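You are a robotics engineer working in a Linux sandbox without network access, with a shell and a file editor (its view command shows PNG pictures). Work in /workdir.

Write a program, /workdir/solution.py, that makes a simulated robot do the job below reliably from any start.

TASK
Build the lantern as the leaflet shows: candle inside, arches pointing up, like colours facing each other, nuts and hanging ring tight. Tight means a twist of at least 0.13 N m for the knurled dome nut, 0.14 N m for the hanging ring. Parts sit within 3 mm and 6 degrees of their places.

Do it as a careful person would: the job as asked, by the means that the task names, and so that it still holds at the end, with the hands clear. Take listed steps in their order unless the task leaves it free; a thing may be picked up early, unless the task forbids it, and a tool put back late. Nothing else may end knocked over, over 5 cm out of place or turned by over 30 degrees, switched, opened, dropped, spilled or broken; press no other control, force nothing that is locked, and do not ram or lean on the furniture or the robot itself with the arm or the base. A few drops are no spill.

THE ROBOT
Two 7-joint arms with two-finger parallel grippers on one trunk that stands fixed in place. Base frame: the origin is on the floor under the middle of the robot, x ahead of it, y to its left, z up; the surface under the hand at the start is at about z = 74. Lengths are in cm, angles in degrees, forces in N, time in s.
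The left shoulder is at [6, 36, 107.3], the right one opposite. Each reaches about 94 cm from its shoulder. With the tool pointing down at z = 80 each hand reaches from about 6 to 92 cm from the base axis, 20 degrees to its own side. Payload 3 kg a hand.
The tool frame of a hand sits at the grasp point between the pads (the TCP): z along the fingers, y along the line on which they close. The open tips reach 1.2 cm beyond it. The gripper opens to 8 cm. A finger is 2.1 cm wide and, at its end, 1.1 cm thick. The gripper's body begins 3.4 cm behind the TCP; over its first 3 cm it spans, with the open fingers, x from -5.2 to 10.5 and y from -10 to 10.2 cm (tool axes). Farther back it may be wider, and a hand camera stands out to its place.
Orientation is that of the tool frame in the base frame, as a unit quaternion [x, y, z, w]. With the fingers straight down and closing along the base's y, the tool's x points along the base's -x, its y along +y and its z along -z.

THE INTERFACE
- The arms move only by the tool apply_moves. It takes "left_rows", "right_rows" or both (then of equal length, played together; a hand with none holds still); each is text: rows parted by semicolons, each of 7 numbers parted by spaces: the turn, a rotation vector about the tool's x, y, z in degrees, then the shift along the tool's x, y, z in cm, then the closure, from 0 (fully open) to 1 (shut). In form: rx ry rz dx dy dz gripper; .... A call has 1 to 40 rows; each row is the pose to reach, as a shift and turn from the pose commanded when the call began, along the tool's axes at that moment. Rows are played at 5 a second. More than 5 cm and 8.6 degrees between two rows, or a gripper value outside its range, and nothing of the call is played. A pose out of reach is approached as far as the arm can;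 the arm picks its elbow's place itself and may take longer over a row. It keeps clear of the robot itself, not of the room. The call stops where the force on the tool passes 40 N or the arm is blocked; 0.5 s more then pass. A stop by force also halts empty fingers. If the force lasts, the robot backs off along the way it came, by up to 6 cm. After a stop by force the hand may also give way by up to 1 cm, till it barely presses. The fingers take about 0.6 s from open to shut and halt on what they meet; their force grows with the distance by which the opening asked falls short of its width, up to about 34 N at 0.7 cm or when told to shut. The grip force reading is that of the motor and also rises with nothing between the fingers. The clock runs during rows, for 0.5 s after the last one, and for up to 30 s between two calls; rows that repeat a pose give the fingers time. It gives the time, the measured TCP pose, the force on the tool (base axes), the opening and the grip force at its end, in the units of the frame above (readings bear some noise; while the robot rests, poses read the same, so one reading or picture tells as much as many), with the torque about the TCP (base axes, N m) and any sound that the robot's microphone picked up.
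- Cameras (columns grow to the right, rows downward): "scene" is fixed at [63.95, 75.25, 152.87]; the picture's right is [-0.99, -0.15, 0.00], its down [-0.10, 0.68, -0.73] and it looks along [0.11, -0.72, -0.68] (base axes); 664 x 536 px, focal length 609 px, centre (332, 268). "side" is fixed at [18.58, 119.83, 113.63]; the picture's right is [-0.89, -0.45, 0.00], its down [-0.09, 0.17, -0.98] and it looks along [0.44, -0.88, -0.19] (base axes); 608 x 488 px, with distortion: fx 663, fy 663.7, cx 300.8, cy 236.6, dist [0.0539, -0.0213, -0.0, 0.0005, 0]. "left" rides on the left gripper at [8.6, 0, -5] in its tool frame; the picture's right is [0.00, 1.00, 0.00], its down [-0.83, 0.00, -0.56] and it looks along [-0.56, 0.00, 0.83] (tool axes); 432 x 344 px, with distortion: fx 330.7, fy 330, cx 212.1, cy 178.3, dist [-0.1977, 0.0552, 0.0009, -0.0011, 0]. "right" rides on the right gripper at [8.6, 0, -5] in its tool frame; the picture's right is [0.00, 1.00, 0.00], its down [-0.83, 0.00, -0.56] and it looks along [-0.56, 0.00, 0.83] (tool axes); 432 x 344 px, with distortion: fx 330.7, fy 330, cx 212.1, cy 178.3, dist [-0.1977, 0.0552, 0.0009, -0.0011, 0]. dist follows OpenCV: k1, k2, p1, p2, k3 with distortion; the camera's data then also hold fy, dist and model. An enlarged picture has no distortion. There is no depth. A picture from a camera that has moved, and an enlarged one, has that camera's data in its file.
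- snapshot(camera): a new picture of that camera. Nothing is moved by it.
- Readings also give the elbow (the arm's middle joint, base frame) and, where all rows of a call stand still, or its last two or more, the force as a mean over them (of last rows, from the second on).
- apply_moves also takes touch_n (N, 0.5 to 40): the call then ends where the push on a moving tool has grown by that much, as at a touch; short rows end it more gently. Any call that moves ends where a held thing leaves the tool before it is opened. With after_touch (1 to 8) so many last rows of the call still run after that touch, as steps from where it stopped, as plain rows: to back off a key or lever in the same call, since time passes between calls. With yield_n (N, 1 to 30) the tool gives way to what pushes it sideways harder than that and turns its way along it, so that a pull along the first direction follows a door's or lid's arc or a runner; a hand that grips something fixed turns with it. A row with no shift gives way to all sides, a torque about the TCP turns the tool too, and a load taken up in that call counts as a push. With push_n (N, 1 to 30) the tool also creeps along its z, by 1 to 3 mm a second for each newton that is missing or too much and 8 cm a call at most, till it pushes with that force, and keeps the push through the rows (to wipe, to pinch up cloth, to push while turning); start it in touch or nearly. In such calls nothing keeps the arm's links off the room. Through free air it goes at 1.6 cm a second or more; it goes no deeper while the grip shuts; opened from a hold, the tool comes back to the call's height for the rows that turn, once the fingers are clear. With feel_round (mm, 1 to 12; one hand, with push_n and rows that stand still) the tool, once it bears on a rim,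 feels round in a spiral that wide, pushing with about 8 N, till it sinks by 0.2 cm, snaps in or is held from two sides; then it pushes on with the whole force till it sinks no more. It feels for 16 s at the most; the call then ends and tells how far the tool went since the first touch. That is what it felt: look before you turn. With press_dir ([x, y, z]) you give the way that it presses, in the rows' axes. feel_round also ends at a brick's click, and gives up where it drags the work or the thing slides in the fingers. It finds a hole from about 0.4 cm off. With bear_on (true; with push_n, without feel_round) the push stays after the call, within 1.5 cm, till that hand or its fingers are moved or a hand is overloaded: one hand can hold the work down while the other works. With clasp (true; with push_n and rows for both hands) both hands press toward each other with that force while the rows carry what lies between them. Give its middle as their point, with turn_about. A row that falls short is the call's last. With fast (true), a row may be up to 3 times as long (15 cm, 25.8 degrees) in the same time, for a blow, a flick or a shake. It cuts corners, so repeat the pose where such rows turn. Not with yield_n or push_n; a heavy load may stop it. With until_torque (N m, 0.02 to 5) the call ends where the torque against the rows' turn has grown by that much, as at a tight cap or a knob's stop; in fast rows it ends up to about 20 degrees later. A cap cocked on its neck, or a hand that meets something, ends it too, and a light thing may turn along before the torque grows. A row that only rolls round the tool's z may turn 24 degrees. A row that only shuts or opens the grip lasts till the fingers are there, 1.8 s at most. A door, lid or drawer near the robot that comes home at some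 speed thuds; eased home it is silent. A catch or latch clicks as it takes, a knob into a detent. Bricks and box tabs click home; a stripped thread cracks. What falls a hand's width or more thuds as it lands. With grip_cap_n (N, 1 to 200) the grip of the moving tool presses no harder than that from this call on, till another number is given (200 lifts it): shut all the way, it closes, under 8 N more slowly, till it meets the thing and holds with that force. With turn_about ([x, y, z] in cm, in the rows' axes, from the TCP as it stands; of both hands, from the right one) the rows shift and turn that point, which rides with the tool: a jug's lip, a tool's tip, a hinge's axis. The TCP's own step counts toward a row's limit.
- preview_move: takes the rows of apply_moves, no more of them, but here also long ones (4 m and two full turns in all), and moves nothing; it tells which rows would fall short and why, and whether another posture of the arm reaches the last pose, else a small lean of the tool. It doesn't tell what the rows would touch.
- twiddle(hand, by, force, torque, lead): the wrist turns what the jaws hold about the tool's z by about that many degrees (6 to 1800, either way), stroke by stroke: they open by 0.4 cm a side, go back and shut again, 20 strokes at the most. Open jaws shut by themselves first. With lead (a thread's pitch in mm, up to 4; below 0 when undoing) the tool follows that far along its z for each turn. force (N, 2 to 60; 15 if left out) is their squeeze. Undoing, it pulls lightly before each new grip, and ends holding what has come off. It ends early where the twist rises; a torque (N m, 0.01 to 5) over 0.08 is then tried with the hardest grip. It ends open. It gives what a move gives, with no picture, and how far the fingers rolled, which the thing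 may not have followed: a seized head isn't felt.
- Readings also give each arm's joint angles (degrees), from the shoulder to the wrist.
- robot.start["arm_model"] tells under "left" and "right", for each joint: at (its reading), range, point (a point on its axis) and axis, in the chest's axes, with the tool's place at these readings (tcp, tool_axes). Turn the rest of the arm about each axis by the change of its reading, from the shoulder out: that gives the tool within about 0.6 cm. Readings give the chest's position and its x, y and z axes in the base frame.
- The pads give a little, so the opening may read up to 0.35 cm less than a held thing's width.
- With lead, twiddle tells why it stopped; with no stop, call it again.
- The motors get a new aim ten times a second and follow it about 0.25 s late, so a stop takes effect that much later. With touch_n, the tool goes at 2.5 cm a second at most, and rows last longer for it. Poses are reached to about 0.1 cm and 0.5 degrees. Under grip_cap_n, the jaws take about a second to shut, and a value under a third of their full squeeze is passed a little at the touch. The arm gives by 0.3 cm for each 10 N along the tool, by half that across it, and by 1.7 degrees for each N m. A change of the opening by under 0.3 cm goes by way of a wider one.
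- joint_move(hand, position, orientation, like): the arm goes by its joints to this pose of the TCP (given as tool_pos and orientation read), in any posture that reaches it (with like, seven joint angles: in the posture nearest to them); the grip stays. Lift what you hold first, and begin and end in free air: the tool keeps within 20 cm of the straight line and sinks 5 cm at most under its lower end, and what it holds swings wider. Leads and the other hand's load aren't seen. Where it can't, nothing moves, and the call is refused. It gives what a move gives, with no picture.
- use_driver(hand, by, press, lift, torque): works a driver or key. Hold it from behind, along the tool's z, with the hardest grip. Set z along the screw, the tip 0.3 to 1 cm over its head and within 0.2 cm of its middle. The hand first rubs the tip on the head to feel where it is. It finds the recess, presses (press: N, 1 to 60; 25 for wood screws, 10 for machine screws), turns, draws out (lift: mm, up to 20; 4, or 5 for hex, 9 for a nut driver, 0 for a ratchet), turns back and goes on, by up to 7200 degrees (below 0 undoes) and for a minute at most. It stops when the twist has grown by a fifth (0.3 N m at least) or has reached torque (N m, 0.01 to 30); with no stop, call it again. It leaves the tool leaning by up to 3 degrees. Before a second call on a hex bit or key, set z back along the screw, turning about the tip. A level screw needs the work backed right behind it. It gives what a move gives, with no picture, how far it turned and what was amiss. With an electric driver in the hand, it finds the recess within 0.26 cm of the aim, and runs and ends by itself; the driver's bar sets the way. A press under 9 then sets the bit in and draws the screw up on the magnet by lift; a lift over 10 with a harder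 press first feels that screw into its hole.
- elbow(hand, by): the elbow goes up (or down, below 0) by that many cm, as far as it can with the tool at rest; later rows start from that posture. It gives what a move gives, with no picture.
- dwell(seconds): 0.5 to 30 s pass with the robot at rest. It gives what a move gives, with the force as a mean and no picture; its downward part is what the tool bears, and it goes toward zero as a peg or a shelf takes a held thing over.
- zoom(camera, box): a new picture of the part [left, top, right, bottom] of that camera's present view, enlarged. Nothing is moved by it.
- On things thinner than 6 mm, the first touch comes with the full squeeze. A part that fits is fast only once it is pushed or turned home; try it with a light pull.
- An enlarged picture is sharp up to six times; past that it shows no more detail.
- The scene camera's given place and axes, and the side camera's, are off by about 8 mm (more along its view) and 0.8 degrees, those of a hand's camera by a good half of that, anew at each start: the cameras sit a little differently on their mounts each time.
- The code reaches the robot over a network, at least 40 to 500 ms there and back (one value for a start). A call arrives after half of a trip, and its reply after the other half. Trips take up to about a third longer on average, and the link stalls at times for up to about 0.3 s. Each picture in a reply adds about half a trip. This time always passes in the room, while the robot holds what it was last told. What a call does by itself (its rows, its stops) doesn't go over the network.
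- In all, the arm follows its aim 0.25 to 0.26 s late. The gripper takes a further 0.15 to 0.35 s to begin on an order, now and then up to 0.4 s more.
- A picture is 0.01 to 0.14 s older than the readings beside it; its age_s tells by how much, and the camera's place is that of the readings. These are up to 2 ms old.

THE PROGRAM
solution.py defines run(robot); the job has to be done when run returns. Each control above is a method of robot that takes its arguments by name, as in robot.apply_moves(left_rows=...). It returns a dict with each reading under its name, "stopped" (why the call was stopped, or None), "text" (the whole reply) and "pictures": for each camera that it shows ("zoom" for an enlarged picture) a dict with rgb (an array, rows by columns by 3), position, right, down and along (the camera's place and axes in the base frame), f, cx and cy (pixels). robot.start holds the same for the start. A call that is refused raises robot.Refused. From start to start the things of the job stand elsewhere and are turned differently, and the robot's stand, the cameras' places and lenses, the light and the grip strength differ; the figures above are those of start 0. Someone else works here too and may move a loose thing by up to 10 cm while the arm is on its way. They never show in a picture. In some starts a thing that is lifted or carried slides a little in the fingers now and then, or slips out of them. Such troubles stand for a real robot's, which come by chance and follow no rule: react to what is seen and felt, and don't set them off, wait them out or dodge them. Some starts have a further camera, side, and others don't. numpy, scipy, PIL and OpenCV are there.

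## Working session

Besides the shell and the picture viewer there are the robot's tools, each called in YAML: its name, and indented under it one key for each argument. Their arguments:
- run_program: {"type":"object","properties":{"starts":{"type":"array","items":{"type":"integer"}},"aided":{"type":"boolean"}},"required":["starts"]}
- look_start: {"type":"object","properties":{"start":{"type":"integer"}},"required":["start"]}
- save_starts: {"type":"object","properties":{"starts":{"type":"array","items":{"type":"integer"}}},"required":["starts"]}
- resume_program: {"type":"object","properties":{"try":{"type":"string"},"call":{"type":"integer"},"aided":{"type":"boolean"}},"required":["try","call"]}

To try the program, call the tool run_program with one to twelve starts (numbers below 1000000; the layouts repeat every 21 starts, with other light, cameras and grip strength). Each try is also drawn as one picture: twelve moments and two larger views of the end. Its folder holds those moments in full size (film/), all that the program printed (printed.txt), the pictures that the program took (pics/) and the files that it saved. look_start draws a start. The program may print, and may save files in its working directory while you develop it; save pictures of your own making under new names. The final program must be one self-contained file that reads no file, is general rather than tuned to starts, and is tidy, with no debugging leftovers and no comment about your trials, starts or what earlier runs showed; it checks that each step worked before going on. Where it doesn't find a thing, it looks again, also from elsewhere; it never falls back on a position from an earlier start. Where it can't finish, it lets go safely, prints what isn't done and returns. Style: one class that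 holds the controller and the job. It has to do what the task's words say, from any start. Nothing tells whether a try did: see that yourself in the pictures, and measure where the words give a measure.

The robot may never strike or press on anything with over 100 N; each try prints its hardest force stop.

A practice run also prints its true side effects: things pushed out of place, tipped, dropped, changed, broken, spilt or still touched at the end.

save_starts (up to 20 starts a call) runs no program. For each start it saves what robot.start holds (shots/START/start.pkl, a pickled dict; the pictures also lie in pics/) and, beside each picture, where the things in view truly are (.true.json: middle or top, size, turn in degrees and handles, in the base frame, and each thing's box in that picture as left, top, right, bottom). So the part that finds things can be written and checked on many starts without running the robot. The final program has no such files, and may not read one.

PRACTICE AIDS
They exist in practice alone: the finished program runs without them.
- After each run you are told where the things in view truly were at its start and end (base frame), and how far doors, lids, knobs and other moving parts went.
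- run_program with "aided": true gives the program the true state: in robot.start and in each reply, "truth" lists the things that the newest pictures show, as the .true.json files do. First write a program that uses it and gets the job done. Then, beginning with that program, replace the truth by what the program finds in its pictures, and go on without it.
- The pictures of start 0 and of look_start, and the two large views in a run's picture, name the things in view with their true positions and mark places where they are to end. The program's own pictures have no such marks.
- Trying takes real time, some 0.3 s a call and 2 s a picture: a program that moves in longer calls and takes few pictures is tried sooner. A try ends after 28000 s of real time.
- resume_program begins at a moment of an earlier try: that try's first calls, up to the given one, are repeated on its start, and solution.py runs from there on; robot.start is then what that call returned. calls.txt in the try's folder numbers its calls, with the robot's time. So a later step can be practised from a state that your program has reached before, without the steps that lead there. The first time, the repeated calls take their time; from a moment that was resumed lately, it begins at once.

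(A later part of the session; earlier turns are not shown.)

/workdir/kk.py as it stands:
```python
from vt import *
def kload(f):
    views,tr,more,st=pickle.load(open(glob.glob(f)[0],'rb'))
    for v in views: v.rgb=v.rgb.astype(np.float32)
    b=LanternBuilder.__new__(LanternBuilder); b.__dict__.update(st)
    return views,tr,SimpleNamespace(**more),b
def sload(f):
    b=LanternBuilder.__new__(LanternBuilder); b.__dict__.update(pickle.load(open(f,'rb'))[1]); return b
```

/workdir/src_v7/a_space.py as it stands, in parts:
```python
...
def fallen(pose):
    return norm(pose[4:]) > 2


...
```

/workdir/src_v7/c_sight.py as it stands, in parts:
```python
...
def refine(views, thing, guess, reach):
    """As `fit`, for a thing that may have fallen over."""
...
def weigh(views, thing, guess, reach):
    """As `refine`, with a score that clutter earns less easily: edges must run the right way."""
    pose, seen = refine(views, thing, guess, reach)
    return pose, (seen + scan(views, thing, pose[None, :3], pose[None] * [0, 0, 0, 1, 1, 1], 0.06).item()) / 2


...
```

```bash
cd /workdir; L=runs/034_start11/log.txt; n=$(grep -n "stopped at the nut" $L | head -1 | cut -d: -f1); sed -n "$((n-48)),$((n+22))p" $L | cut -c1-260
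```

```text
 831 1826    turn True [69.04 -4.14 87.92 70.88] w 1.71 11.1 F [1.2, -1.4, 0.5] T 0.0 | [69.0, -4.2, 87.5] 149.0 [86.5, 88.5] | [66.0, 0.9, 80.6] -104.0
 832 1830    turn True [69.03 -4.14 87.94 70.88] w 1.68 9.4 F [1.8, -0.4, -0.4] T -0.04 | [69.0, -4.2, 87.5] 48.0 [86.5, 88.5] | [66.0, 1.0, 80.6] -104.0
 833 1835    turn True [69.03 -4.16 87.91 71.04] w 1.7 10.7 F [0.0, 0.2, -0.3] T 0.02 | [69.0, -4.1, 87.5] -50.0 [86.5, 88.4] | [66.0, 1.0, 80.6] -104.0
 834 1839    turn True [69.01 -4.13 87.91 70.62] w 1.72 7.7 F [2.4, -0.1, -0.3] T -0.03 | [69.0, -4.2, 87.5] -76.0 [86.5, 88.4] | [66.0, 0.9, 80.6] -104.0
 836 1842    turn True [ 69.    -4.13  87.78 156.57] w 2.64 0.1 F [0.1, -0.2, -0.1] T -0.05 | [69.0, -4.2, 87.5] -76.0 [86.5, 88.4] | [66.0, 0.9, 80.6] -104.0
 838 1846    . r [69.01 -4.13 87.79] F [0.8, 0.9, -0.1] T -0.03 w 1.68 {'until_torque': 0.14} stopped in row 4 (right hand): the torque grew by the amount asked; the commanded pose is now the measured one
 838 1846    turn False [ 69.01  -4.13  87.79 142.44] w 1.68 42.1 F [0.8, 0.9, -0.1] T -0.03 | [69.0, -4.1, 87.5] -89.0 [86.5, 88.4] | [66.0, 1.0, 80.6] -104.0
 840 1848    turn True [ 69.    -4.07  87.9  156.68] w 2.57 0.0 F [-0.8, 0.1, 0.6] T -0.04 | [69.0, -4.1, 87.5] -89.0 [86.5, 88.4] | [66.0, 1.0, 80.6] -104.0
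 842 1851    . r [69.   -4.1  87.88] F [-1.7, -1.7, 0.5] T -0.05 w 1.62 {'until_torque': 0.22} stopped in row 4 (right hand): the torque grew by the amount asked; the commanded pose is now the measured one
 842 1851    turn False [ 69.    -4.1   87.88 144.  ] w 1.62 42.4 F [-1.7, -1.7, 0.5] T -0.05 | [69.1, -4.1, 87.5] -103.0 [86.5, 88.4] | [66.0, 1.0, 80.6] -104.0
 844 1854    turn True [ 68.98  -4.07  87.91 156.68] w 2.62 0.1 F [-0.1, -0.1, -0.2] T 0.01 | [69.1, -4.1, 87.5] -103.0 [86.5, 88.4] | [66.0, 1.0, 80.6] -104.0
 846 1857    . r [69.   -4.13 87.89] F [0.4, -0.1, 0.4] T -0.15 w 1.61 {'until_torque': 0.22} stopped in row 4 (right hand): the torque grew by the amount asked; the commanded pose is now the measured one
 846 1857    turn False [ 69.    -4.13  87.89 142.91] w 1.61 42.1 F [0.4, -0.1, 0.4] T -0.15 | [69.0, -4.1, 87.5] -104.0 [86.5, 88.4] | [66.0, 1.0, 80.6] -104.0
 848 1859    turn True [ 69.    -4.05  87.79 156.93] w 2.64 0.1 F [-0.3, 0.6, 1.3] T -0.02 | [69.0, -4.1, 87.5] -104.0 [86.5, 88.4] | [66.0, 1.0, 80.6] -104.0
 850 1862    . r [68.95 -4.06 87.85] F [-0.1, 1.2, 0.5] T -0.02 w 1.65 {'until_torque': 0.22} stopped in row 4 (right hand): the torque grew by the amount asked; the commanded pose is now the measured one
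 850 1862    turn False [ 68.95  -4.06  87.85 138.63] w 1.65 42.3 F [-0.1, 1.2, 0.5] T -0.02 | [69.1, -4.1, 87.5] -110.0 [86.5, 88.4] | [66.0, 1.0, 80.6] -104.0
 852 1865    turn True [ 68.97  -4.11  87.86 156.82] w 2.61 0.0 F [-0.1, 0.3, -0.9] T 0.02 | [69.1, -4.1, 87.5] -110.0 [86.5, 88.4] | [66.0, 1.0, 80.6] -104.0
 854 1868    . r [68.99 -4.09 87.86] F [-0.8, 0.8, 0.9] T -0.06 w 1.62 {'until_torque': 0.22} stopped in row 4 (right hand): the torque grew by the amount asked; the commanded pose is now the measured one
 854 1868    turn False [ 68.99  -4.09  87.86 129.59] w 1.62 42.4 F [-0.8, 0.8, 0.9] T -0.06 | [69.1, -4.2, 87.5] -119.0 [86.5, 88.4] | [66.0, 0.9, 80.6] -104.0
 860 1876     ~ base [66.    0.96 74.14 75.79] moved [ 0.07 -0.05 -0.61] seen 0.70 true d=[-0.   -0.06] z=74.0 dyaw=0 tilt=0
 860 1876    ~ nut [ 69.05  -4.16  86.54 -59.21] moved [ 0.01 -0.02  0.  ] seen 0.84 true d=[ 0.05 -0.04] z=86.5 dyaw=-60 tilt=0
 860 1876  == step 16 done True cpu 3
 860 1876  fit_nut r
 860 1876     relocate r nut [66.    0.96 74.   75.79  0.    0.  ]
 864 1888        ~ nut [62.   -8.08 74.05 90.  ] moved [-0.14  0.09  0.  ] seen 0.55 true d=[ 0.2  -0.12] z=73.5 dyaw=-36 tilt=137
 864 1888        located nut [62.   -8.08 74.   90.    0.    0.  ] true d=[ 0.2  -0.12] z=73.5 dyaw=-36 tilt=137
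 864 1888       grip r nut view
 881 1923        gripped True [62.04 -8.05 75.75 75.18  7.39 27.01] w 1.93 42.1 offset [ -0.83  -0.    -1.57  15.   -28.    -0.  ]
 882 1925      set_aside r [[  63.    -16.     74.   -100.04    0.      0.  ] [  63.    -16.     74.   -100.04    0.      0.  ] [  61.    -16.     74.   -106.44    0.      0.  ] [ 65.   -16.    74.   -93.39   0.     0.  ]]
 884 1935        hover tool [ 63.02 -15.96  75.75  65.14  11.77  25.41] foot miss [0.04 0.   1.24] [0.05 0.14]
 885 1939       . r [ 63.1  -15.92  75.75] F [0.0, -0.7, -1.0] T 0.02 w 1.93 {'touch_n': 2.5} stopped in row 15 (right hand): the force on the tool changed by as much as was asked; the commanded pose now lies on the row's line, as far along as 
 887 1942        let go nut [ 63.08 -15.96  74.    79.91   0.05   0.14]
 891 1950       ~ nut [ 63.24 -15.77  73.95  79.91] moved [0.16 0.19 0.  ] seen 0.55 true d=[-0.14 -0.23] z=73.5 dyaw=-37 tilt=137
 891 1950       located nut [ 63.24 -15.77  74.    79.91   0.     0.  ] true d=[-0.14 -0.23] z=73.5 dyaw=-37 tilt=137
 891 1950      grip r nut view
 903 1973       gripped True [ 63.23 -15.79  75.36  64.84   0.15  -0.45] w 1.93 42.5 offset [ 0.    0.   -1.45 15.   -0.   -0.  ]
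 906 1978     ~ held nut [ 0.04  0.   -1.31 15.07  0.34 -0.  ] moved [0.   0.   0.05 0.   0.  ] seen 0.60 true d=[-0.2  -0.21] z=92.0 dyaw=-36 tilt=135
 913 1988     hover tool [71.08  3.98 88.61 30.79 -0.29 -0.18] foot miss [0.01 0.05 0.54] [-0.17 -0.31]
 914 1991    . r [71.08  4.01 88.64] F [0.0, -0.2, -0.2] T -0.01 w 1.93 {'touch_n': 2.5} stopped in row 13 (right hand): the force on the tool changed by as much as was asked; the commanded pose now lies on the row's line, as far along as 
 914 1991    feel_way_in r
 915 2000     . r [71.03  3.43 87.86] F [0.7, 0.5, 1.1] T 0.01 w 1.93 {'push_n': 5, 'feel_round': 3} the right tool went since the first touch: [-0.07, -0.58, -0.77] stopped in row 3 (right hand): it sank and bears again, or is held from two sides; the command
 917 2004    . r [71.04  3.44 88.08] F [0.6, 0.9, 0.7] T 0.02 w 1.95 {'touch_n': 2.5} stopped in row 7 (right hand): the force on the tool changed by as much as was asked; the commanded pose now lies on the row's line, as far along as t
 918 2005     PULL nut True
 919 2009    turn True [ 71.04   3.55  88.46 -19.92] w 1.7 11.2 F [-0.1, 2.2, 1.7] T -0.02 | [70.7, 3.7, 87.7] -126.0 [86.2, 89.2] | [66.4, 1.1, 80.6] -104.0
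 920 2014    turn True [ 70.96   3.48  88.43 -19.81] w 1.96 10.1 F [-5.7, -2.4, 3.3] T 0.03 | [70.6, 3.7, 87.4] 140.0 [86.0, 88.8] | [66.5, 1.1, 80.6] -105.0
 921 2019    turn True [ 71.06   3.42  88.3  -19.81] w 1.65 9.3 F [0.9, -0.3, -0.8] T 0.01 | [70.0, 3.8, 87.4] 63.0 [86.2, 88.6] | [66.5, 1.0, 80.6] -106.0
 922 2024    . r [71.06  3.54 88.46] F [-1.4, 0.4, 0.2] T 0.0 w 0.01 {'grip_cap_n': 12} stopped in row 12 (right hand): the held thing left the tool; the commanded pose is now the measured one
 922 2024    turn False [71.06  3.54 88.46 -0.34] w 0.01 32.9 F [-1.4, 0.4, 0.2] T 0.0 | [70.2, 1.2, 87.4] 171.0 [86.1, 88.6] | [66.2, 0.7, 80.6] -106.0
 922 2024   !! fit_nut the hand was stopped at the nut
 924 2027  fit_nut r
 928 2033    ~ base [66.15  0.74 74.1  73.37] moved [ 0.15 -0.21 -2.42] seen 0.85 true d=[ 0.05 -0.04] z=74.0 dyaw=1 tilt=0
 931 2046    turn True [ 71.43   3.56  88.34 -22.01] w 0.46 13.3 F [1.3, 1.5, 1.3] T 0.01 | [70.2, 0.6, 87.4] 162.0 [86.1, 88.6] | [66.2, 0.7, 80.6] -107.0
 932 2047   !! fit_nut the nut has come off its thread
 933 2048   hunt r nut
 940 2065    ~ recognised nut [70.09 -0.24 86.28 90.    0.    0.  ] seen 0.52 true d=[-0.09  0.04] z=86.1 dyaw=83 tilt=86 {'name': 'knurled dome nut', 'centre': [70.0, -0.2, 87.4], 'size': [1.8, 1.8, 2.0], 'yaw': 173.0, 'tilt': 86, 'foot_top_z': [86.1, 88.6]}
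 947 2093    ~ recognised nut [54.17 30.25 74.65 90.   81.54 -0.38] seen 0.34 true d=[ 10.32 -24.26] z=86.5 dyaw=149 tilt=0 {'name': 'knurled dome nut', 'centre': [63.5, 6.0, 87.5], 'size': [1.8, 1.8, 2.0], 'yaw': -121.0, 'tilt': 0, 'foot_top_z': [86.5, 88.4]}
 955 2123    ~ recognised nut [70.15 -0.32 86.4  90.    0.    0.  ] seen 0.37 true d=[-0.15  0.12] z=86.1 dyaw=83 tilt=86 {'name': 'knurled dome nut', 'centre': [69.0, -4.5, 87.5], 'size': [1.8, 1.8, 2.0], 'yaw': -122.0, 'tilt': 0, 'foot_top_z': [86.5, 88.4]}
 962 2151    ~ recognised nut [70.02 -0.29 86.41 90.    0.    0.  ] seen 0.41 true d=[-0.02  0.09] z=86.1 dyaw=83 tilt=86 {'name': 'knurled dome nut', 'centre': [70.0, -0.2, 87.4], 'size': [1.8, 1.8, 2.0], 'yaw': 173.0, 'tilt': 86, 'foot_top_z': [86.1, 88.6]}
 969 2180    ~ recognised nut [70.55 21.9  74.78 90.    0.    0.  ] seen 0.41 true d=[ -7.05 -15.9 ] z=86.5 dyaw=149 tilt=0 {'name': 'knurled dome nut', 'centre': [63.5, 6.0, 87.5], 'size': [1.8, 1.8, 2.0], 'yaw': -121.0, 'tilt': 0, 'foot_top_z': [86.5, 88.4]}
 969 2180  fit_nut r
 969 2180     relocate r nut [66.15  0.74 74.   73.37  0.    0.  ]
 969 2180      shift_lantern r nut
 969 2180      !! relocate the nut cannot be brought within easy reach
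 969 2180   hunt r nut
 976 2210    ~ recognised nut [70.12 -0.3  86.3  90.    0.    0.  ] seen 0.48 true d=[-0.12  0.1 ] z=86.1 dyaw=83 tilt=86 {'name': 'knurled dome nut', 'centre': [70.0, -0.2, 87.4], 'size': [1.8, 1.8, 2.0], 'yaw': 173.0, 'tilt': 86, 'foot_top_z': [86.1, 88.6]}
 983 2235    ~ recognised nut [ 57.39   3.27  74.86 220.21 -56.28  67.31] seen 0.41 true d=[ 2.97 -4.5 ] z=86.5 dyaw=37 tilt=0 {'name': 'knurled dome nut', 'centre': [63.5, 6.0, 87.5], 'size': [1.8, 1.8, 2.0], 'yaw': -121.0, 'tilt': 0, 'foot_top_z': [86.5, 88.
 990 2263    ~ recognised nut [69.56 -2.85 86.55 90.    0.    0.  ] seen 0.30 true d=[-0.56 -1.65] z=86.5 dyaw=148 tilt=0 {'name': 'knurled dome nut', 'centre': [69.0, -4.5, 87.5], 'size': [1.8, 1.8, 2.0], 'yaw': -122.0, 'tilt': 0, 'foot_top_z': [86.5, 88.4]}
 997 2288    ~ recognised nut [70.14 -0.55 86.48 90.    0.    0.  ] seen 0.49 true d=[-0.14  0.35] z=86.1 dyaw=83 tilt=86 {'name': 'knurled dome nut', 'centre': [70.0, -0.2, 87.4], 'size': [1.8, 1.8, 2.0], 'yaw': 173.0, 'tilt': 86, 'foot_top_z': [86.1, 88.6]}
1004 2313    ~ recognised nut [69.96 -0.57 86.33 90.    0.    0.  ] seen 0.42 true d=[0.04 0.37] z=86.1 dyaw=83 tilt=86 {'name': 'knurled dome nut', 'centre': [61.0, -2.0, 87.5], 'size': [1.8, 1.8, 2.0], 'yaw': -103.0, 'tilt': 0, 'foot_top_z': [86.5, 88.4]}
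1004 2313  fit_nut r
1004 2313     relocate r nut [66.15  0.74 74.   73.37  0.    0.  ]
```

```bash
cd /workdir; L=runs/034_start0/log.txt; n=$(grep -n "cup met" $L | head -1 | cut -d: -f1); sed -n "$((n-14)),$((n+16))p" $L | cut -c1-240
```

```text
  25   57    haul r rod [-4.84 -1.27] 0.20 [66.79  0.17 74.    2.4   0.    0.  ]
  29   85      ~ base [70.45  2.15 74.01 13.02] moved [-0.15 -0.05 -1.71] seen 0.90 true d=[ 0.05 -0.05] z=74.0 dyaw=-0 tilt=0
  29   85     grip r rod view
  40  102      gripped True [67.25 -2.86 85.22 57.8   0.1   0.06] w 0.45 34.3 offset [ -0.    0.  -11.3 -45.   -0.   -0. ]
  49  116      ~ base [66.    0.58 74.    7.93] moved [-0.79  0.41  5.53] seen 0.97 true d=[0.1  0.02] z=74.0 dyaw=0 tilt=0
  54  130      ~ base [66.06  0.62 74.02  7.89] moved [ 0.06  0.04 -0.04] seen 0.94 true d=[ 0.04 -0.02] z=74.0 dyaw=0 tilt=0
  58  139       ~ cup [63.84 14.19 73.99  0.  ] moved [ 0.04 -0.01  0.  ] seen 0.82 true d=[ 0.06 -0.09] z=74.0 dyaw=-67 tilt=0
  58  139       located cup [63.84 14.19 74.    0.    0.    0.  ] true d=[ 0.06 -0.09] z=74.0 dyaw=-67 tilt=0
  58  139      grip l cup view
  69  160       gripped True [ 63.83  14.19  76.58 -75.05   0.04  -0.32] w 4.07 13.3 offset [-0.    0.   -2.65 75.   -0.   -0.  ]
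  72  165    ~ held cup [ 0.    0.   -2.71 75.05 -0.32 -0.  ] moved [ 0.02  0.   -0.13  0.    0.  ] seen 0.68 true d=[-0.04 -0.03] z=89.0 dyaw=-67 tilt=0
  78  172    hover tool [ 66.05   0.64  83.33 -82.11   0.04  -0.32] foot miss [-0.01 -0.03  7.96] [ 0.23 -0.07]
  79  172   ~ base [66.1   0.59 74.    7.83] moved [ 0.04 -0.03 -0.06] seen 0.88 true d=[0.   0.01] z=74.0 dyaw=0 tilt=0
  80  177   . l [66.14  0.45 83.16] F [0.4, 1.1, 0.2] T -0.04 w 4.07 {'touch_n': 4} stopped in row 6 (left hand): the force on the tool changed by as much as was asked; the commanded pose now lies on the row's line, as far along as th
  80  177   !! fit_inside the cup met something on its way down
  81  179  fit_inside l cup
  85  185     ~ base [66.06  0.61 73.98  7.88] moved [ 0.01 -0.02 -0.01] seen 0.89 true d=[ 0.04 -0.01] z=74.0 dyaw=0 tilt=0
  87  189    ~ held cup [ 0.05  0.01 -2.6  75.05 -0.32 -0.  ] moved [0.04 0.   0.11 0.   0.  ] seen 0.62 true d=[-0.05  0.02] z=89.0 dyaw=-66 tilt=0
  90  193    hover tool [ 66.05   0.66  83.09 -82.12   0.04  -0.32] foot miss [-0.    0.02  7.98] [-0.03  0.16]
  91  193   ~ base [66.08  0.6  74.    7.86] moved [ 0.01 -0.01 -0.02] seen 0.87 true d=[0.02 0.  ] z=74.0 dyaw=0 tilt=0
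  99  207    let go cup [66.13  0.58 80.61 -7.09 -0.11  0.07]
 103  213     ~ base [66.06  0.62 74.    7.89] moved [-0.01  0.01  0.01] seen 0.94 true d=[ 0.04 -0.02] z=74.0 dyaw=0 tilt=0
 103  213    ~ cup [66.13  0.59 75.49  7.89] moved [ 0.08 -0.03  0.  ] seen 0.95 true d=[-0.03  0.01] z=75.6 dyaw=-82 tilt=0
 103  213  == step 2 done True cpu 20
 103  213  fit_inside l candle
 103  213     relocate l candle [66.06  0.62 74.    7.89  0.    0.  ]
 107  225        ~ candle [81.39  9.05 74.01  0.  ] moved [-0.01  0.05  0.  ] seen 0.82 true d=[ 0.01 -0.05] z=74.0 dyaw=-107 tilt=0
 107  225        located candle [81.39  9.05 74.    0.    0.    0.  ] true d=[ 0.01 -0.05] z=74.0 dyaw=-107 tilt=0
 107  225       grip l candle view
 121  250        gripped True [ 81.38   9.04  79.01 -29.97   6.2   -3.44] w 2.6 13.3 offset [-0.61 -0.   -4.96 30.   -7.    0.  ]
 122  252      set_aside l [[77.   12.   74.   46.13  0.    0.  ] [77.   12.   74.   46.13  0.    0.  ] [77.   14.   74.   50.73  0.    0.  ] [79.   16.   74.   49.92  0.    0.  ]]
```

```bash
cd /workdir; grep -h "located nut" runs/0[23]*/log.txt | grep -o "tilt=[0-9]*" | sort | uniq -c | sort -k1 -n -r | head -30 | tr '\n' ' '; echo; grep  "recognised nut" runs/0[23]*/log.txt | sed 's/{.*//' | grep -v 034_start11 | cut -c6-170 | tail -40; grep -h -A1 "grip . nut" runs/03*/log.txt | grep "gripped True" | awk '{for(i=1;i<=NF;i++) if($i=="w") print $(i+1)}' | sort -n | uniq -c | tr '\n' ' '
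```

```text
    238 tilt=0       5 tilt=86       3 tilt=88       2 tilt=137 
024_start10/log.txt: 203  377    ~ recognised nut [ 70.13 -19.23  74.    90.     0.     0.  ] true d=[ 0.07 -0.07] z=74.0 dyaw=147 tilt=0 
025_start0/log.txt:  49  116    ~ recognised nut [ 63.05 -17.14  74.01  90.     0.     0.  ] true d=[ 0.05 -0.06] z=74.0 dyaw=137 tilt=0 
026_start14/log.txt: 466 1033    ~ recognised nut [  75.1    -4.19   73.97 -247.15    0.      0.  ] true d=[-0.   -0.01] z=74.0 dyaw=-81 tilt=0 
026_start14/log.txt: 867 1912    ~ recognised nut [  74.89   -3.97   73.97 -247.05    0.      0.  ] true d=[ 0.11 -0.13] z=74.0 dyaw=-80 tilt=0 
026_start14/log.txt:1345 2947    ~ recognised nut [75.01 -4.   73.93 90.    0.    0.  ] true d=[ 0.09 -0.1 ] z=74.0 dyaw=-55 tilt=0 
028_start16/log.txt:  50  118    ~ recognised nut [ 61.81 -19.06  74.    90.     0.     0.  ] true d=[-0.01 -0.04] z=74.0 dyaw=-169 tilt=0 
028_start16/log.txt: 150  334    ~ recognised nut [64.27  1.35 73.83 90.    0.    0.  ] true d=[-0.17  0.05] z=73.7 dyaw=173 tilt=90 
028_start16/log.txt: 230  535    ~ recognised nut [ 69.16 -17.1   73.9   90.     0.     0.  ] true d=[-0.16  0.1 ] z=74.0 dyaw=-169 tilt=0 
028_start3/log.txt:  48  113    ~ recognised nut [ 65.8  -10.08  73.99  90.     0.     0.  ] true d=[-0.   -0.02] z=74.0 dyaw=-151 tilt=0 
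028_start3/log.txt: 148  306    ~ recognised nut [ 66.29 -13.98  74.    90.     0.     0.  ] true d=[0.11 0.08] z=74.0 dyaw=169 tilt=0 
029_start16/log.txt: 756 1729    ~ recognised nut [ 60.43 -15.26  73.99  90.     0.     0.  ] seen 0.76 true d=[-0.13 -0.04] z=74.0 dyaw=128 tilt=0 
029_start16/log.txt: 860 2013    ~ recognised nut [64.97 26.76 73.98 90.    0.    0.  ] seen 0.55 true d=[-0.27  0.04] z=73.6 dyaw=66 tilt=88 
029_start16/log.txt: 977 2322    ~ recognised nut [ 65.39  27.79  74.9  151.28  42.2   78.17] seen 0.62 true d=[-0.01 -0.01] z=73.6 dyaw=-0 tilt=88 
029_start18/log.txt: 696 1350    ~ recognised nut [63.4  -9.29 74.02 90.    0.    0.  ] seen 0.77 true d=[ 0.1  -0.01] z=74.0 dyaw=-157 tilt=0 
030_start12/log.txt:  50  121    ~ recognised nut [69.33 -7.84 74.02 90.    0.    0.  ] seen 0.76 true d=[-0.03  0.04] z=74.0 dyaw=167 tilt=0 
030_start13/log.txt: 195  375    ~ recognised nut [ 66.78 -13.99  74.02  90.     0.     0.  ] seen 0.75 true d=[ 0.12 -0.01] z=74.0 dyaw=173 tilt=0 
030_start18/log.txt: 581 1088    ~ recognised nut [ 64.48 -11.52  74.02  90.     0.     0.  ] seen 0.77 true d=[0.02 0.02] z=74.0 dyaw=-138 tilt=0 
032_start13/log.txt: 652 1277    ~ recognised nut [ 71.11 -17.37  73.99  90.     0.     0.  ] seen 0.63 true d=[-0.21  0.17] z=73.6 dyaw=132 tilt=86 
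032_start19/log.txt:  93  223    ~ recognised nut [56.07 -4.22 74.   90.    0.    0.  ] seen 0.77 true d=[0.03 0.02] z=74.0 dyaw=143 tilt=0 
032_start2/log.txt: 710 1421    ~ recognised nut [ 56.32 -23.59  74.01  90.     0.     0.  ] seen 0.63 true d=[ 0.08 -0.01] z=74.0 dyaw=172 tilt=0 
033_start6/log.txt: 269  549    ~ recognised nut [ 58.28 -20.83  74.02  90.     0.     0.  ] seen 0.76 true d=[0.02 0.03] z=74.0 dyaw=-166 tilt=0 
033_start6/log.txt: 296  614    ~ recognised nut [61.11 16.97 74.02 90.    0.    0.  ] seen 0.58 true d=[-0.11  0.33] z=73.6 dyaw=-131 tilt=88 
034_start0/log.txt: 230  486    ~ recognised nut [57.16 -5.25 74.01 90.    0.    0.  ] seen 0.73 true d=[ 0.04 -0.05] z=74.0 dyaw=-176 tilt=0 
034_start0/log.txt: 920 2039    ~ recognised nut [ 73.91  -8.66  74.5  112.98  88.42  36.95] seen 0.47 true d=[0.61 0.24] z=73.6 dyaw=1 tilt=86 
034_start0/log.txt: 927 2068    ~ recognised nut [ 66.25  17.37  74.27 342.77 -26.93 -81.02] seen 0.46 true d=[ -6.97 -22.52] z=86.5 dyaw=-28 tilt=0 
034_start0/log.txt: 935 2098    ~ recognised nut [ 78.16 -14.38  75.37  90.     0.     0.  ] seen 0.29 true d=[-4.56  5.58] z=73.6 dyaw=24 tilt=86 
034_start0/log.txt: 942 2124    ~ recognised nut [ 72.74  -9.41  74.82 304.47 -71.48 -47.18] seen 0.57 true d=[0.03 0.06] z=73.6 dyaw=170 tilt=86 
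034_start17/log.txt: 256  557    ~ recognised nut [63.04 -4.79 73.9  90.    0.    0.  ] seen 0.68 true d=[-0.04 -0.01] z=74.0 dyaw=177 tilt=0 
034_start7/log.txt:  47  104    ~ recognised nut [62.51  5.71 73.95 90.    0.    0.  ] seen 0.71 true d=[-0.01 -0.01] z=74.0 dyaw=-161 tilt=0 
034_start7/log.txt: 222  420    ~ recognised nut [ 77.02 -17.38  74.01  90.     0.     0.  ] seen 0.74 true d=[-0.02 -0.02] z=74.0 dyaw=133 tilt=0 
      1 1.58       2 1.59       1 1.6       3 1.61       5 1.62       4 1.63       5 1.64      11 1.65      18 1.66      17 1.67       7 1.68       9 1.69       6 1.7       6 1.71       2 1.93 
```

```bash
cd /workdir; L=runs/034_start11/log.txt; grep -n "CHAOS\|recognised\|located nut" $L | cut -c1-220 | head -24; ls runs/034_start11/ | grep -i nut | head -40 | tr '\n' ' '; L=runs/034_start17/log.txt; n=$(grep -n "CHAOS drop ring" $L | head -1 | cut -d: -f1); sed -n "$((n)),$((n+44))p" $L | cut -c1-200
```

```text
30: 102  194     CHAOS drop candle [71.27  4.31 88.9  22.08 -0.    0.24]
33: 108  208    ~ recognised candle [ 75.06   5.13  75.37 262.5  -89.04  11.54] seen 0.80 true d=[ 0.06 -0.01] z=74.0 dyaw=0 tilt=90 {'name': 'candle', 'centre': [77.6, 4.8, 75.4], 'size': [2.7, 2.7, 5.0], 'yaw': -97.0, 
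73: 209  445      located nut [ 71.99 -13.38  74.     0.     0.     0.  ] true d=[ 0.01 -0.02] z=74.0 dyaw=-96 tilt=0
82: 233  498      located nut [ 64.01 -13.41  74.     0.     0.     0.  ] true d=[-0.01  0.01] z=74.0 dyaw=-56 tilt=0
91: 252  542      located nut [58.86 -9.21 74.    0.    0.    0.  ] true d=[0.04 0.01] z=74.0 dyaw=-110 tilt=0
100: 274  588      located nut [ 77.03 -16.18  74.     0.     0.     0.  ] true d=[-0.03 -0.02] z=74.0 dyaw=-93 tilt=0
277: 593 1181       located nut [ 71.01 -16.06  74.    60.26   0.     0.  ] true d=[-0.01  0.06] z=74.0 dyaw=-95 tilt=0
327: 668 1376       located nut [ 63.02 -15.94  74.    19.82   0.     0.  ] true d=[-0.02  0.04] z=74.0 dyaw=-56 tilt=0
331: 684 1406      CHAOS drop nut [62.94 -4.9  92.62 49.11  0.34 -0.28]
334: 690 1419    ~ recognised nut [ 62.96  -8.53  75.23 427.02  78.5  -36.46] seen 0.53 true d=[ 0.14 -0.09] z=73.5 dyaw=-13 tilt=137 {'name': 'knurled dome nut', 'centre': [62.2, -8.2, 74.9], 'size': [1.8, 1.8, 2.0], 'y
335: 697 1444    ~ recognised nut [ 81.55  -1.04  76.13 442.34  89.27 -11.88] seen 0.32 true d=[-18.36  -7.29] z=73.5 dyaw=-28 tilt=137 {'name': 'knurled dome nut', 'centre': [61.3, -2.3, 87.5], 'size': [1.8, 1.8, 2.0], 
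336: 705 1476    ~ recognised nut [62.13 -8.18 74.04 90.    0.    0.  ] seen 0.64 true d=[ 0.07 -0.02] z=73.5 dyaw=-36 tilt=137 {'name': 'knurled dome nut', 'centre': [61.1, -22.0, 75.0], 'size': [1.8, 1.8, 2.0], 'yaw': 
340: 713 1498       located nut [ 61.04 -22.    74.   -26.98   0.     0.  ] true d=[ 0.06 -0.  ] z=74.0 dyaw=-110 tilt=0
390: 784 1689       located nut [ 70.9  -22.02  74.   -48.67   0.     0.  ] true d=[0.   0.02] z=74.0 dyaw=-92 tilt=0
441: 864 1888        located nut [62.   -8.08 74.   90.    0.    0.  ] true d=[ 0.2  -0.12] z=73.5 dyaw=-36 tilt=137
449: 891 1950       located nut [ 63.24 -15.77  74.    79.91   0.     0.  ] true d=[-0.14 -0.23] z=73.5 dyaw=-37 tilt=137
470: 940 2065    ~ recognised nut [70.09 -0.24 86.28 90.    0.    0.  ] seen 0.52 true d=[-0.09  0.04] z=86.1 dyaw=83 tilt=86 {'name': 'knurled dome nut', 'centre': [70.0, -0.2, 87.4], 'size': [1.8, 1.8, 2.0], 'yaw': 173
471: 947 2093    ~ recognised nut [54.17 30.25 74.65 90.   81.54 -0.38] seen 0.34 true d=[ 10.32 -24.26] z=86.5 dyaw=149 tilt=0 {'name': 'knurled dome nut', 'centre': [63.5, 6.0, 87.5], 'size': [1.8, 1.8, 2.0], 'yaw': -1
472: 955 2123    ~ recognised nut [70.15 -0.32 86.4  90.    0.    0.  ] seen 0.37 true d=[-0.15  0.12] z=86.1 dyaw=83 tilt=86 {'name': 'knurled dome nut', 'centre': [69.0, -4.5, 87.5], 'size': [1.8, 1.8, 2.0], 'yaw': -12
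473: 962 2151    ~ recognised nut [70.02 -0.29 86.41 90.    0.    0.  ] seen 0.41 true d=[-0.02  0.09] z=86.1 dyaw=83 tilt=86 {'name': 'knurled dome nut', 'centre': [70.0, -0.2, 87.4], 'size': [1.8, 1.8, 2.0], 'yaw': 173
474: 969 2180    ~ recognised nut [70.55 21.9  74.78 90.    0.    0.  ] seen 0.41 true d=[ -7.05 -15.9 ] z=86.5 dyaw=149 tilt=0 {'name': 'knurled dome nut', 'centre': [63.5, 6.0, 87.5], 'size': [1.8, 1.8, 2.0], 'yaw': -1
480: 976 2210    ~ recognised nut [70.12 -0.3  86.3  90.    0.    0.  ] seen 0.48 true d=[-0.12  0.1 ] z=86.1 dyaw=83 tilt=86 {'name': 'knurled dome nut', 'centre': [70.0, -0.2, 87.4], 'size': [1.8, 1.8, 2.0], 'yaw': 173
481: 983 2235    ~ recognised nut [ 57.39   3.27  74.86 220.21 -56.28  67.31] seen 0.41 true d=[ 2.97 -4.5 ] z=86.5 dyaw=37 tilt=0 {'name': 'knurled dome nut', 'centre': [63.5, 6.0, 87.5], 'size': [1.8, 1.8, 2.0], 'yaw':
482: 990 2263    ~ recognised nut [69.56 -2.85 86.55 90.    0.    0.  ] seen 0.30 true d=[-0.56 -1.65] z=86.5 dyaw=148 tilt=0 {'name': 'knurled dome nut', 'centre': [69.0, -4.5, 87.5], 'size': [1.8, 1.8, 2.0], 'yaw': -12
k0664_nut.pkl k0690_huntnut.pkl k0697_huntnut.pkl k0705_huntnut.pkl k0780_nut.pkl k0860_nut.pkl k0906_heldnut.pkl k0940_huntnut.pkl k0947_huntnut.pkl k0955_huntnut.pkl k0962_huntnut.pkl k0969_huntnut.pkl k0976_huntnut.pkl k0983_huntnut.pkl k0990_huntnut.pkl k0997_huntnut.pkl k1004_huntnut.pkl k1011_huntnut.pkl k1018_huntnut.pkl k1025_huntnut.pkl k1032_huntnut.pkl k1039_huntnut.pkl k1044_nut.pkl k1050_huntnut.pkl k1057_huntnut.pkl k1064_huntnut.pkl k1071_huntnut.pkl k1078_huntnut.pkl k1086_huntnut.pkl k1093_huntnut.pkl k1100_huntnut.pkl k1107_huntnut.pkl k1114_huntnut.pkl k1121_huntnut.pkl k1128_huntnut.pkl k1135_huntnut.pkl k1142_huntnut.pkl k1150_huntnut.pkl k1157_huntnut.pkl k1164_huntnut.pkl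 1002 2312      CHAOS drop ring [ 69.17  -1.99  92.46 161.36   0.29  -0.14]
1002 2312      !! travel the ring was dropped for a test
1002 2312   hunt r ring
1008 2323    ~ recognised ring [ 83.14  -2.9   75.07 421.7   87.88 -48.9 ] seen 0.73  None
1008 2323  fit_ring r
1008 2323     relocate r ring [63.26  4.07 74.   76.38  0.    0.  ]
1013 2347        ~ ring [ 80.79  -2.33  73.89 380.47] moved [ -0.37  -0.53 -41.23] seen 0.27 
1013 2347        !! locate the ring is not where it was
1013 2347   hunt r ring
1019 2364    ~ recognised ring [ 83.13  -2.89  75.1  420.    86.32 -48.52] seen 0.66  None
1019 2364  fit_ring r
1019 2364     relocate r ring [63.26  4.07 74.   76.38  0.    0.  ]
1024 2387        ~ ring [ 80.81  -2.3   73.93 379.97] moved [ -0.34  -0.53 -40.04] seen 0.28 
1024 2387        !! locate the ring is not where it was
1024 2387   hunt r ring
1030 2404    ~ recognised ring [ 83.14  -2.91  75.08 419.87  86.24 -48.79] seen 0.66  None
1030 2404  fit_ring r
1030 2404     relocate r ring [63.26  4.07 74.   76.38  0.    0.  ]
1035 2428        ~ ring [ 80.8   -2.32  73.94 379.88] moved [ -0.36  -0.52 -39.99] seen 0.26 
1035 2428        !! locate the ring is not where it was
1035 2428   hunt r ring
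1041 2445    ~ recognised ring [ 83.13  -2.92  75.07 421.36  86.22 -48.48] seen 0.67  None
1041 2445  fit_ring r
1041 2445     relocate r ring [63.26  4.07 74.   76.38  0.    0.  ]
1046 2470        ~ ring [ 80.84  -2.26  73.81 371.82] moved [ -0.31  -0.45 -49.55] seen 0.27 
1046 2470        !! locate the ring is not where it was
1046 2470   hunt r ring
1052 2487    ~ recognised ring [ 83.11  -2.86  75.03 419.12  84.39 -46.61] seen 0.68  None
1052 2487  fit_ring r
1052 2487     relocate r ring [63.26  4.07 74.   76.38  0.    0.  ]
1057 2513        ~ ring [ 81.46  -2.25  73.97 424.98] moved [ 0.35 -0.49  5.86] seen 0.26 
1057 2513        located ring [ 83.12  -2.88  75.13 423.75  88.42 -48.13] 
1057 2513     relocate r ring [63.26  4.07 74.   76.38  0.    0.  ]
1061 2531        ~ ring [ 80.86  -2.23  73.85 379.24] moved [ -0.28  -0.43 -44.51] seen 0.24 
1061 2531        !! locate the ring is not where it was
1061 2531   hunt r ring
1067 2549    ~ recognised ring [ 83.1   -2.85  75.02 419.33  83.67 -46.18] seen 0.65  None
1067 2549  fit_ring r
1067 2549     relocate r ring [63.26  4.07 74.   76.38  0.    0.  ]
1072 2577        ~ ring [ 81.44  -2.68  74.04 414.95] moved [ 0.34 -0.93 -4.38] seen 0.27 
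1072 2577        located ring [ 83.11  -2.89  75.07 420.5   89.07 -47.87] 
1072 2577       grip r ring view
1084 2610        . r [81.18 -1.87 75.58] F [-0.3, 0.3, 0.9] T 0.01 w 5.88 {'touch_n': 2} stopped in row 15 (right hand): the force on the tool changed by as much as was asked; the commanded pose now l
1086 2613        gripped True [81.26 -1.85 75.57 69.44  9.89 26.14] w 4.55 37.1 offset [  -0.48   -2.16   -0.32  385.95   -2.58 -103.21]
1087 2615      set_aside r [[ 67.47 -15.75  75.07 398.22  61.43 -73.21] [ 67.47 -15.75  75.07 398.22  61.43 -73.21] [ 62.86 -15.98  75.07 328.22 -47.78 -82.77] [ 65.47 -17.75  75.07 398.22  61.43 -73.
```

```bash
cd /workdir; ls runs/034_start17/ | grep -i "ring" | tr '\n' ' '; python3 - <<'EOF'
import cv2,numpy as np
d='runs/034_start17/'
ims=[cv2.imread(d+f) for f in ('o1013_ring.jpg','o1057_locring.jpg')]
d='runs/034_start11/'
import glob
ims+=[cv2.imread(f) for f in sorted(glob.glob(d+'o0864*')+glob.glob(d+'o0891*'))[:2]]
ims=[cv2.resize(i,(1000,int(i.shape[0]*1000/i.shape[1]))) for i in ims]
cv2.imwrite('v.jpg',np.vstack(ims)); print([i.shape for i in ims])
EOF
```

```text
k1008_huntring.pkl k1013_ring.pkl k1019_huntring.pkl k1024_ring.pkl k1030_huntring.pkl k1035_ring.pkl k1041_huntring.pkl k1046_ring.pkl k1052_huntring.pkl k1057_locring.pkl k1057_ring.pkl k1061_ring.pkl k1067_huntring.pkl k1072_locring.pkl k1072_ring.pkl k1096_locring.pkl k1096_ring.pkl k1115_heldring.pkl k1123_heldring.pkl k1184_ring.pkl o1008_huntring.jpg o1013_ring.jpg o1019_huntring.jpg o1024_ring.jpg o1030_huntring.jpg o1035_ring.jpg o1041_huntring.jpg o1046_ring.jpg o1052_huntring.jpg o1057_locring.jpg o1057_ring.jpg o1061_ring.jpg o1067_huntring.jpg o1072_locring.jpg o1072_ring.jpg o1096_locring.jpg o1096_ring.jpg o1115_heldring.jpg o1123_heldring.jpg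 o1184_ring.jpg [(397, 1000, 3), (397, 1000, 3), (397, 1000, 3), (397, 1000, 3)]
```

View /workdir/v.jpg

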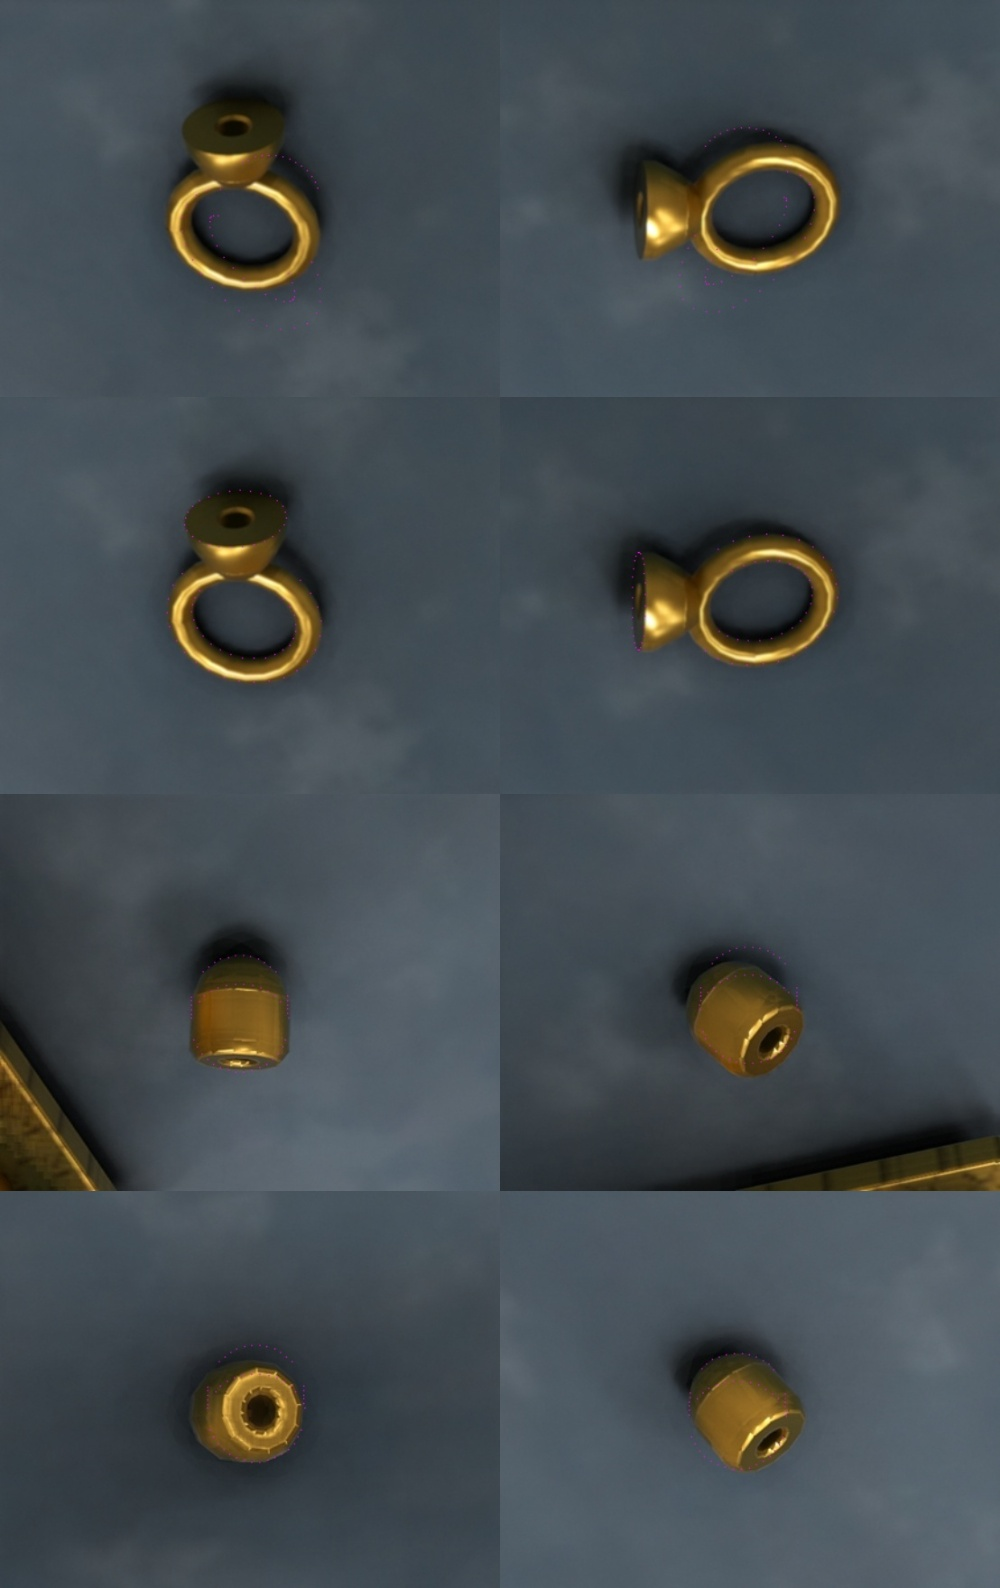

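```bash
cd /workdir; cat pp.py; export OMP_NUM_THREADS=1; cat > t43.py <<'EOF'
from kk import *
for f in sorted(glob.glob('runs/03[2-4]*/k*_ring.pkl')+glob.glob('runs/03[2-4]*/k*_locring.pkl')+glob.glob('runs/0[23]*/k*_locnut.pkl')):
    views,tr,m,b=kload(f)
    if m.pose[2]>80: continue
    thing=m.thing
    pose=thing.pose
    if not fallen(pose): continue
    r=refine(views,thing,pose,0.5)
    print(f,r[0],'%.2f'%r[1],['%.2f'%refine([v],thing,r[0],0.3)[1] for v in views], 'w %.2f'%weigh(views,thing,r[0],0.3)[1])
EOF
python3 t43.py
```

```text
from kk import *
import re
def picmap(d):
    calls=[int(l.split()[0]) for l in open(d+'/calls.txt') if l.strip().endswith('zoom')]
    pics=sorted(glob.glob(d+'/pics/*_zoom.json'),key=lambda f:int(f.split('/')[-1].split('_')[0]))
    return dict(zip(calls,[p[:-5] for p in pics]))
def nums(s): return np.array([float(x) for x in s.split()])
runs/029_start16/k0952_locnut.pkl [ 65.15  27.69  74.96 151.28  31.93  80.7 ] 0.78 ['0.87', '0.77'] w 0.63
runs/029_start16/k0956_locnut.pkl [ 65.23  27.62  74.97 151.28  41.93  76.94] 0.77 ['0.80', '0.89'] w 0.62
runs/029_start16/k0981_locnut.pkl [ 65.42  27.73  74.98 143.62  47.72  75.06] 0.73 ['0.75', '0.86'] w 0.59
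runs/029_start16/k1008_locnut.pkl [61.08 27.9  74.84 90.05 81.88 -0.07] 0.87 ['0.94', '0.90'] w 0.69
runs/032_start13/k0821_locnut.pkl [ 71.5  -17.87  74.87 404.04  56.57 -61.2 ] 0.80 ['0.86', '0.77'] w 0.66
runs/032_start13/k0825_locnut.pkl [ 71.49 -17.84  74.92 404.04  57.1  -62.05] 0.75 ['0.88', '0.87'] w 0.63
runs/033_start4/k0258_locring.pkl [ 82.49  12.44  75.1  230.55 -75.16  66.15] 0.72 ['0.90', '0.89'] w 0.73
runs/033_start4/k0258_ring.pkl [ 82.49  12.44  75.1  230.63 -75.19  66.11] 0.72 ['0.89', '0.89'] w 0.72
runs/033_start4/k0314_locring.pkl [  66.85    6.92   75.22  358.79    1.79 -101.6 ] 0.76 ['0.78', '0.64'] w 0.78
runs/033_start4/k0314_ring.pkl [  66.86    6.92   75.22  359.23    2.04 -101.57] 0.75 ['0.78', '0.64'] w 0.63
runs/033_start4/k0336_locring.pkl [ 64.37  13.91  75.19 450.95 100.65  -1.16] 0.76 ['0.53', '0.74'] w 0.74
runs/033_start4/k0336_ring.pkl [ 64.37  13.91  75.18 450.79 100.65  -1.09] 0.76 ['0.53', '0.74'] w 0.74
runs/034_start0/k1052_locnut.pkl [ 72.74  -9.34  74.81 304.47 -68.47 -45.1 ] 0.77 ['0.83', '0.83'] w 0.62
runs/034_start0/k1075_locnut.pkl [ 66.56  -1.2   74.84 135.96  53.18  65.43] 0.78 ['0.87', '0.88'] w 0.66
runs/034_start17/k1013_ring.pkl [ 83.02  -2.84  75.04 428.95  86.22 -42.07] 0.38 ['0.72', '0.43'] w 0.48
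runs/034_start17/k1024_ring.pkl [ 83.06  -2.89  75.07 426.4   88.09 -43.65] 0.44 ['0.75', '0.57'] w 0.66
runs/034_start17/k1035_ring.pkl [ 83.03  -2.88  75.04 426.72  87.29 -42.53] 0.44 ['0.74', '0.60'] w 0.47
runs/034_start17/k1046_ring.pkl [ 83.01  -2.86  75.05 420.29  84.84 -40.46] 0.40 ['0.49', '0.48'] w 0.43
runs/034_start17/k1057_locring.pkl [ 83.07  -2.88  75.1  427.58  88.39 -43.75] 0.47 ['0.72', '0.58'] w 0.74
runs/034_start17/k1057_ring.pkl [ 83.03  -2.84  75.02 426.34  87.87 -43.26] 0.38 ['0.72', '0.60'] w 0.74
runs/034_start17/k1061_ring.pkl [ 83.02  -2.85  75.14 427.7   85.95 -41.28] 0.38 ['0.47', '0.50'] w 0.44
runs/034_start17/k1072_locring.pkl [ 83.    -2.84  75.03 422.82  85.49 -40.45] 0.38 ['0.43', '0.39'] w 0.44
runs/034_start17/k1072_ring.pkl [ 82.99  -2.84  75.01 419.34  84.47 -41.12] 0.41 ['0.43', '0.48'] w 0.44
runs/034_start17/k1096_locring.pkl [ 67.49 -15.57  75.09 398.55  66.11 -76.36] 0.67 ['0.57', '0.76'] w 0.64
runs/034_start17/k1096_ring.pkl [ 67.49 -15.57  75.09 398.51  66.06 -76.37] 0.68 ['0.85', '0.79'] w 0.64
```

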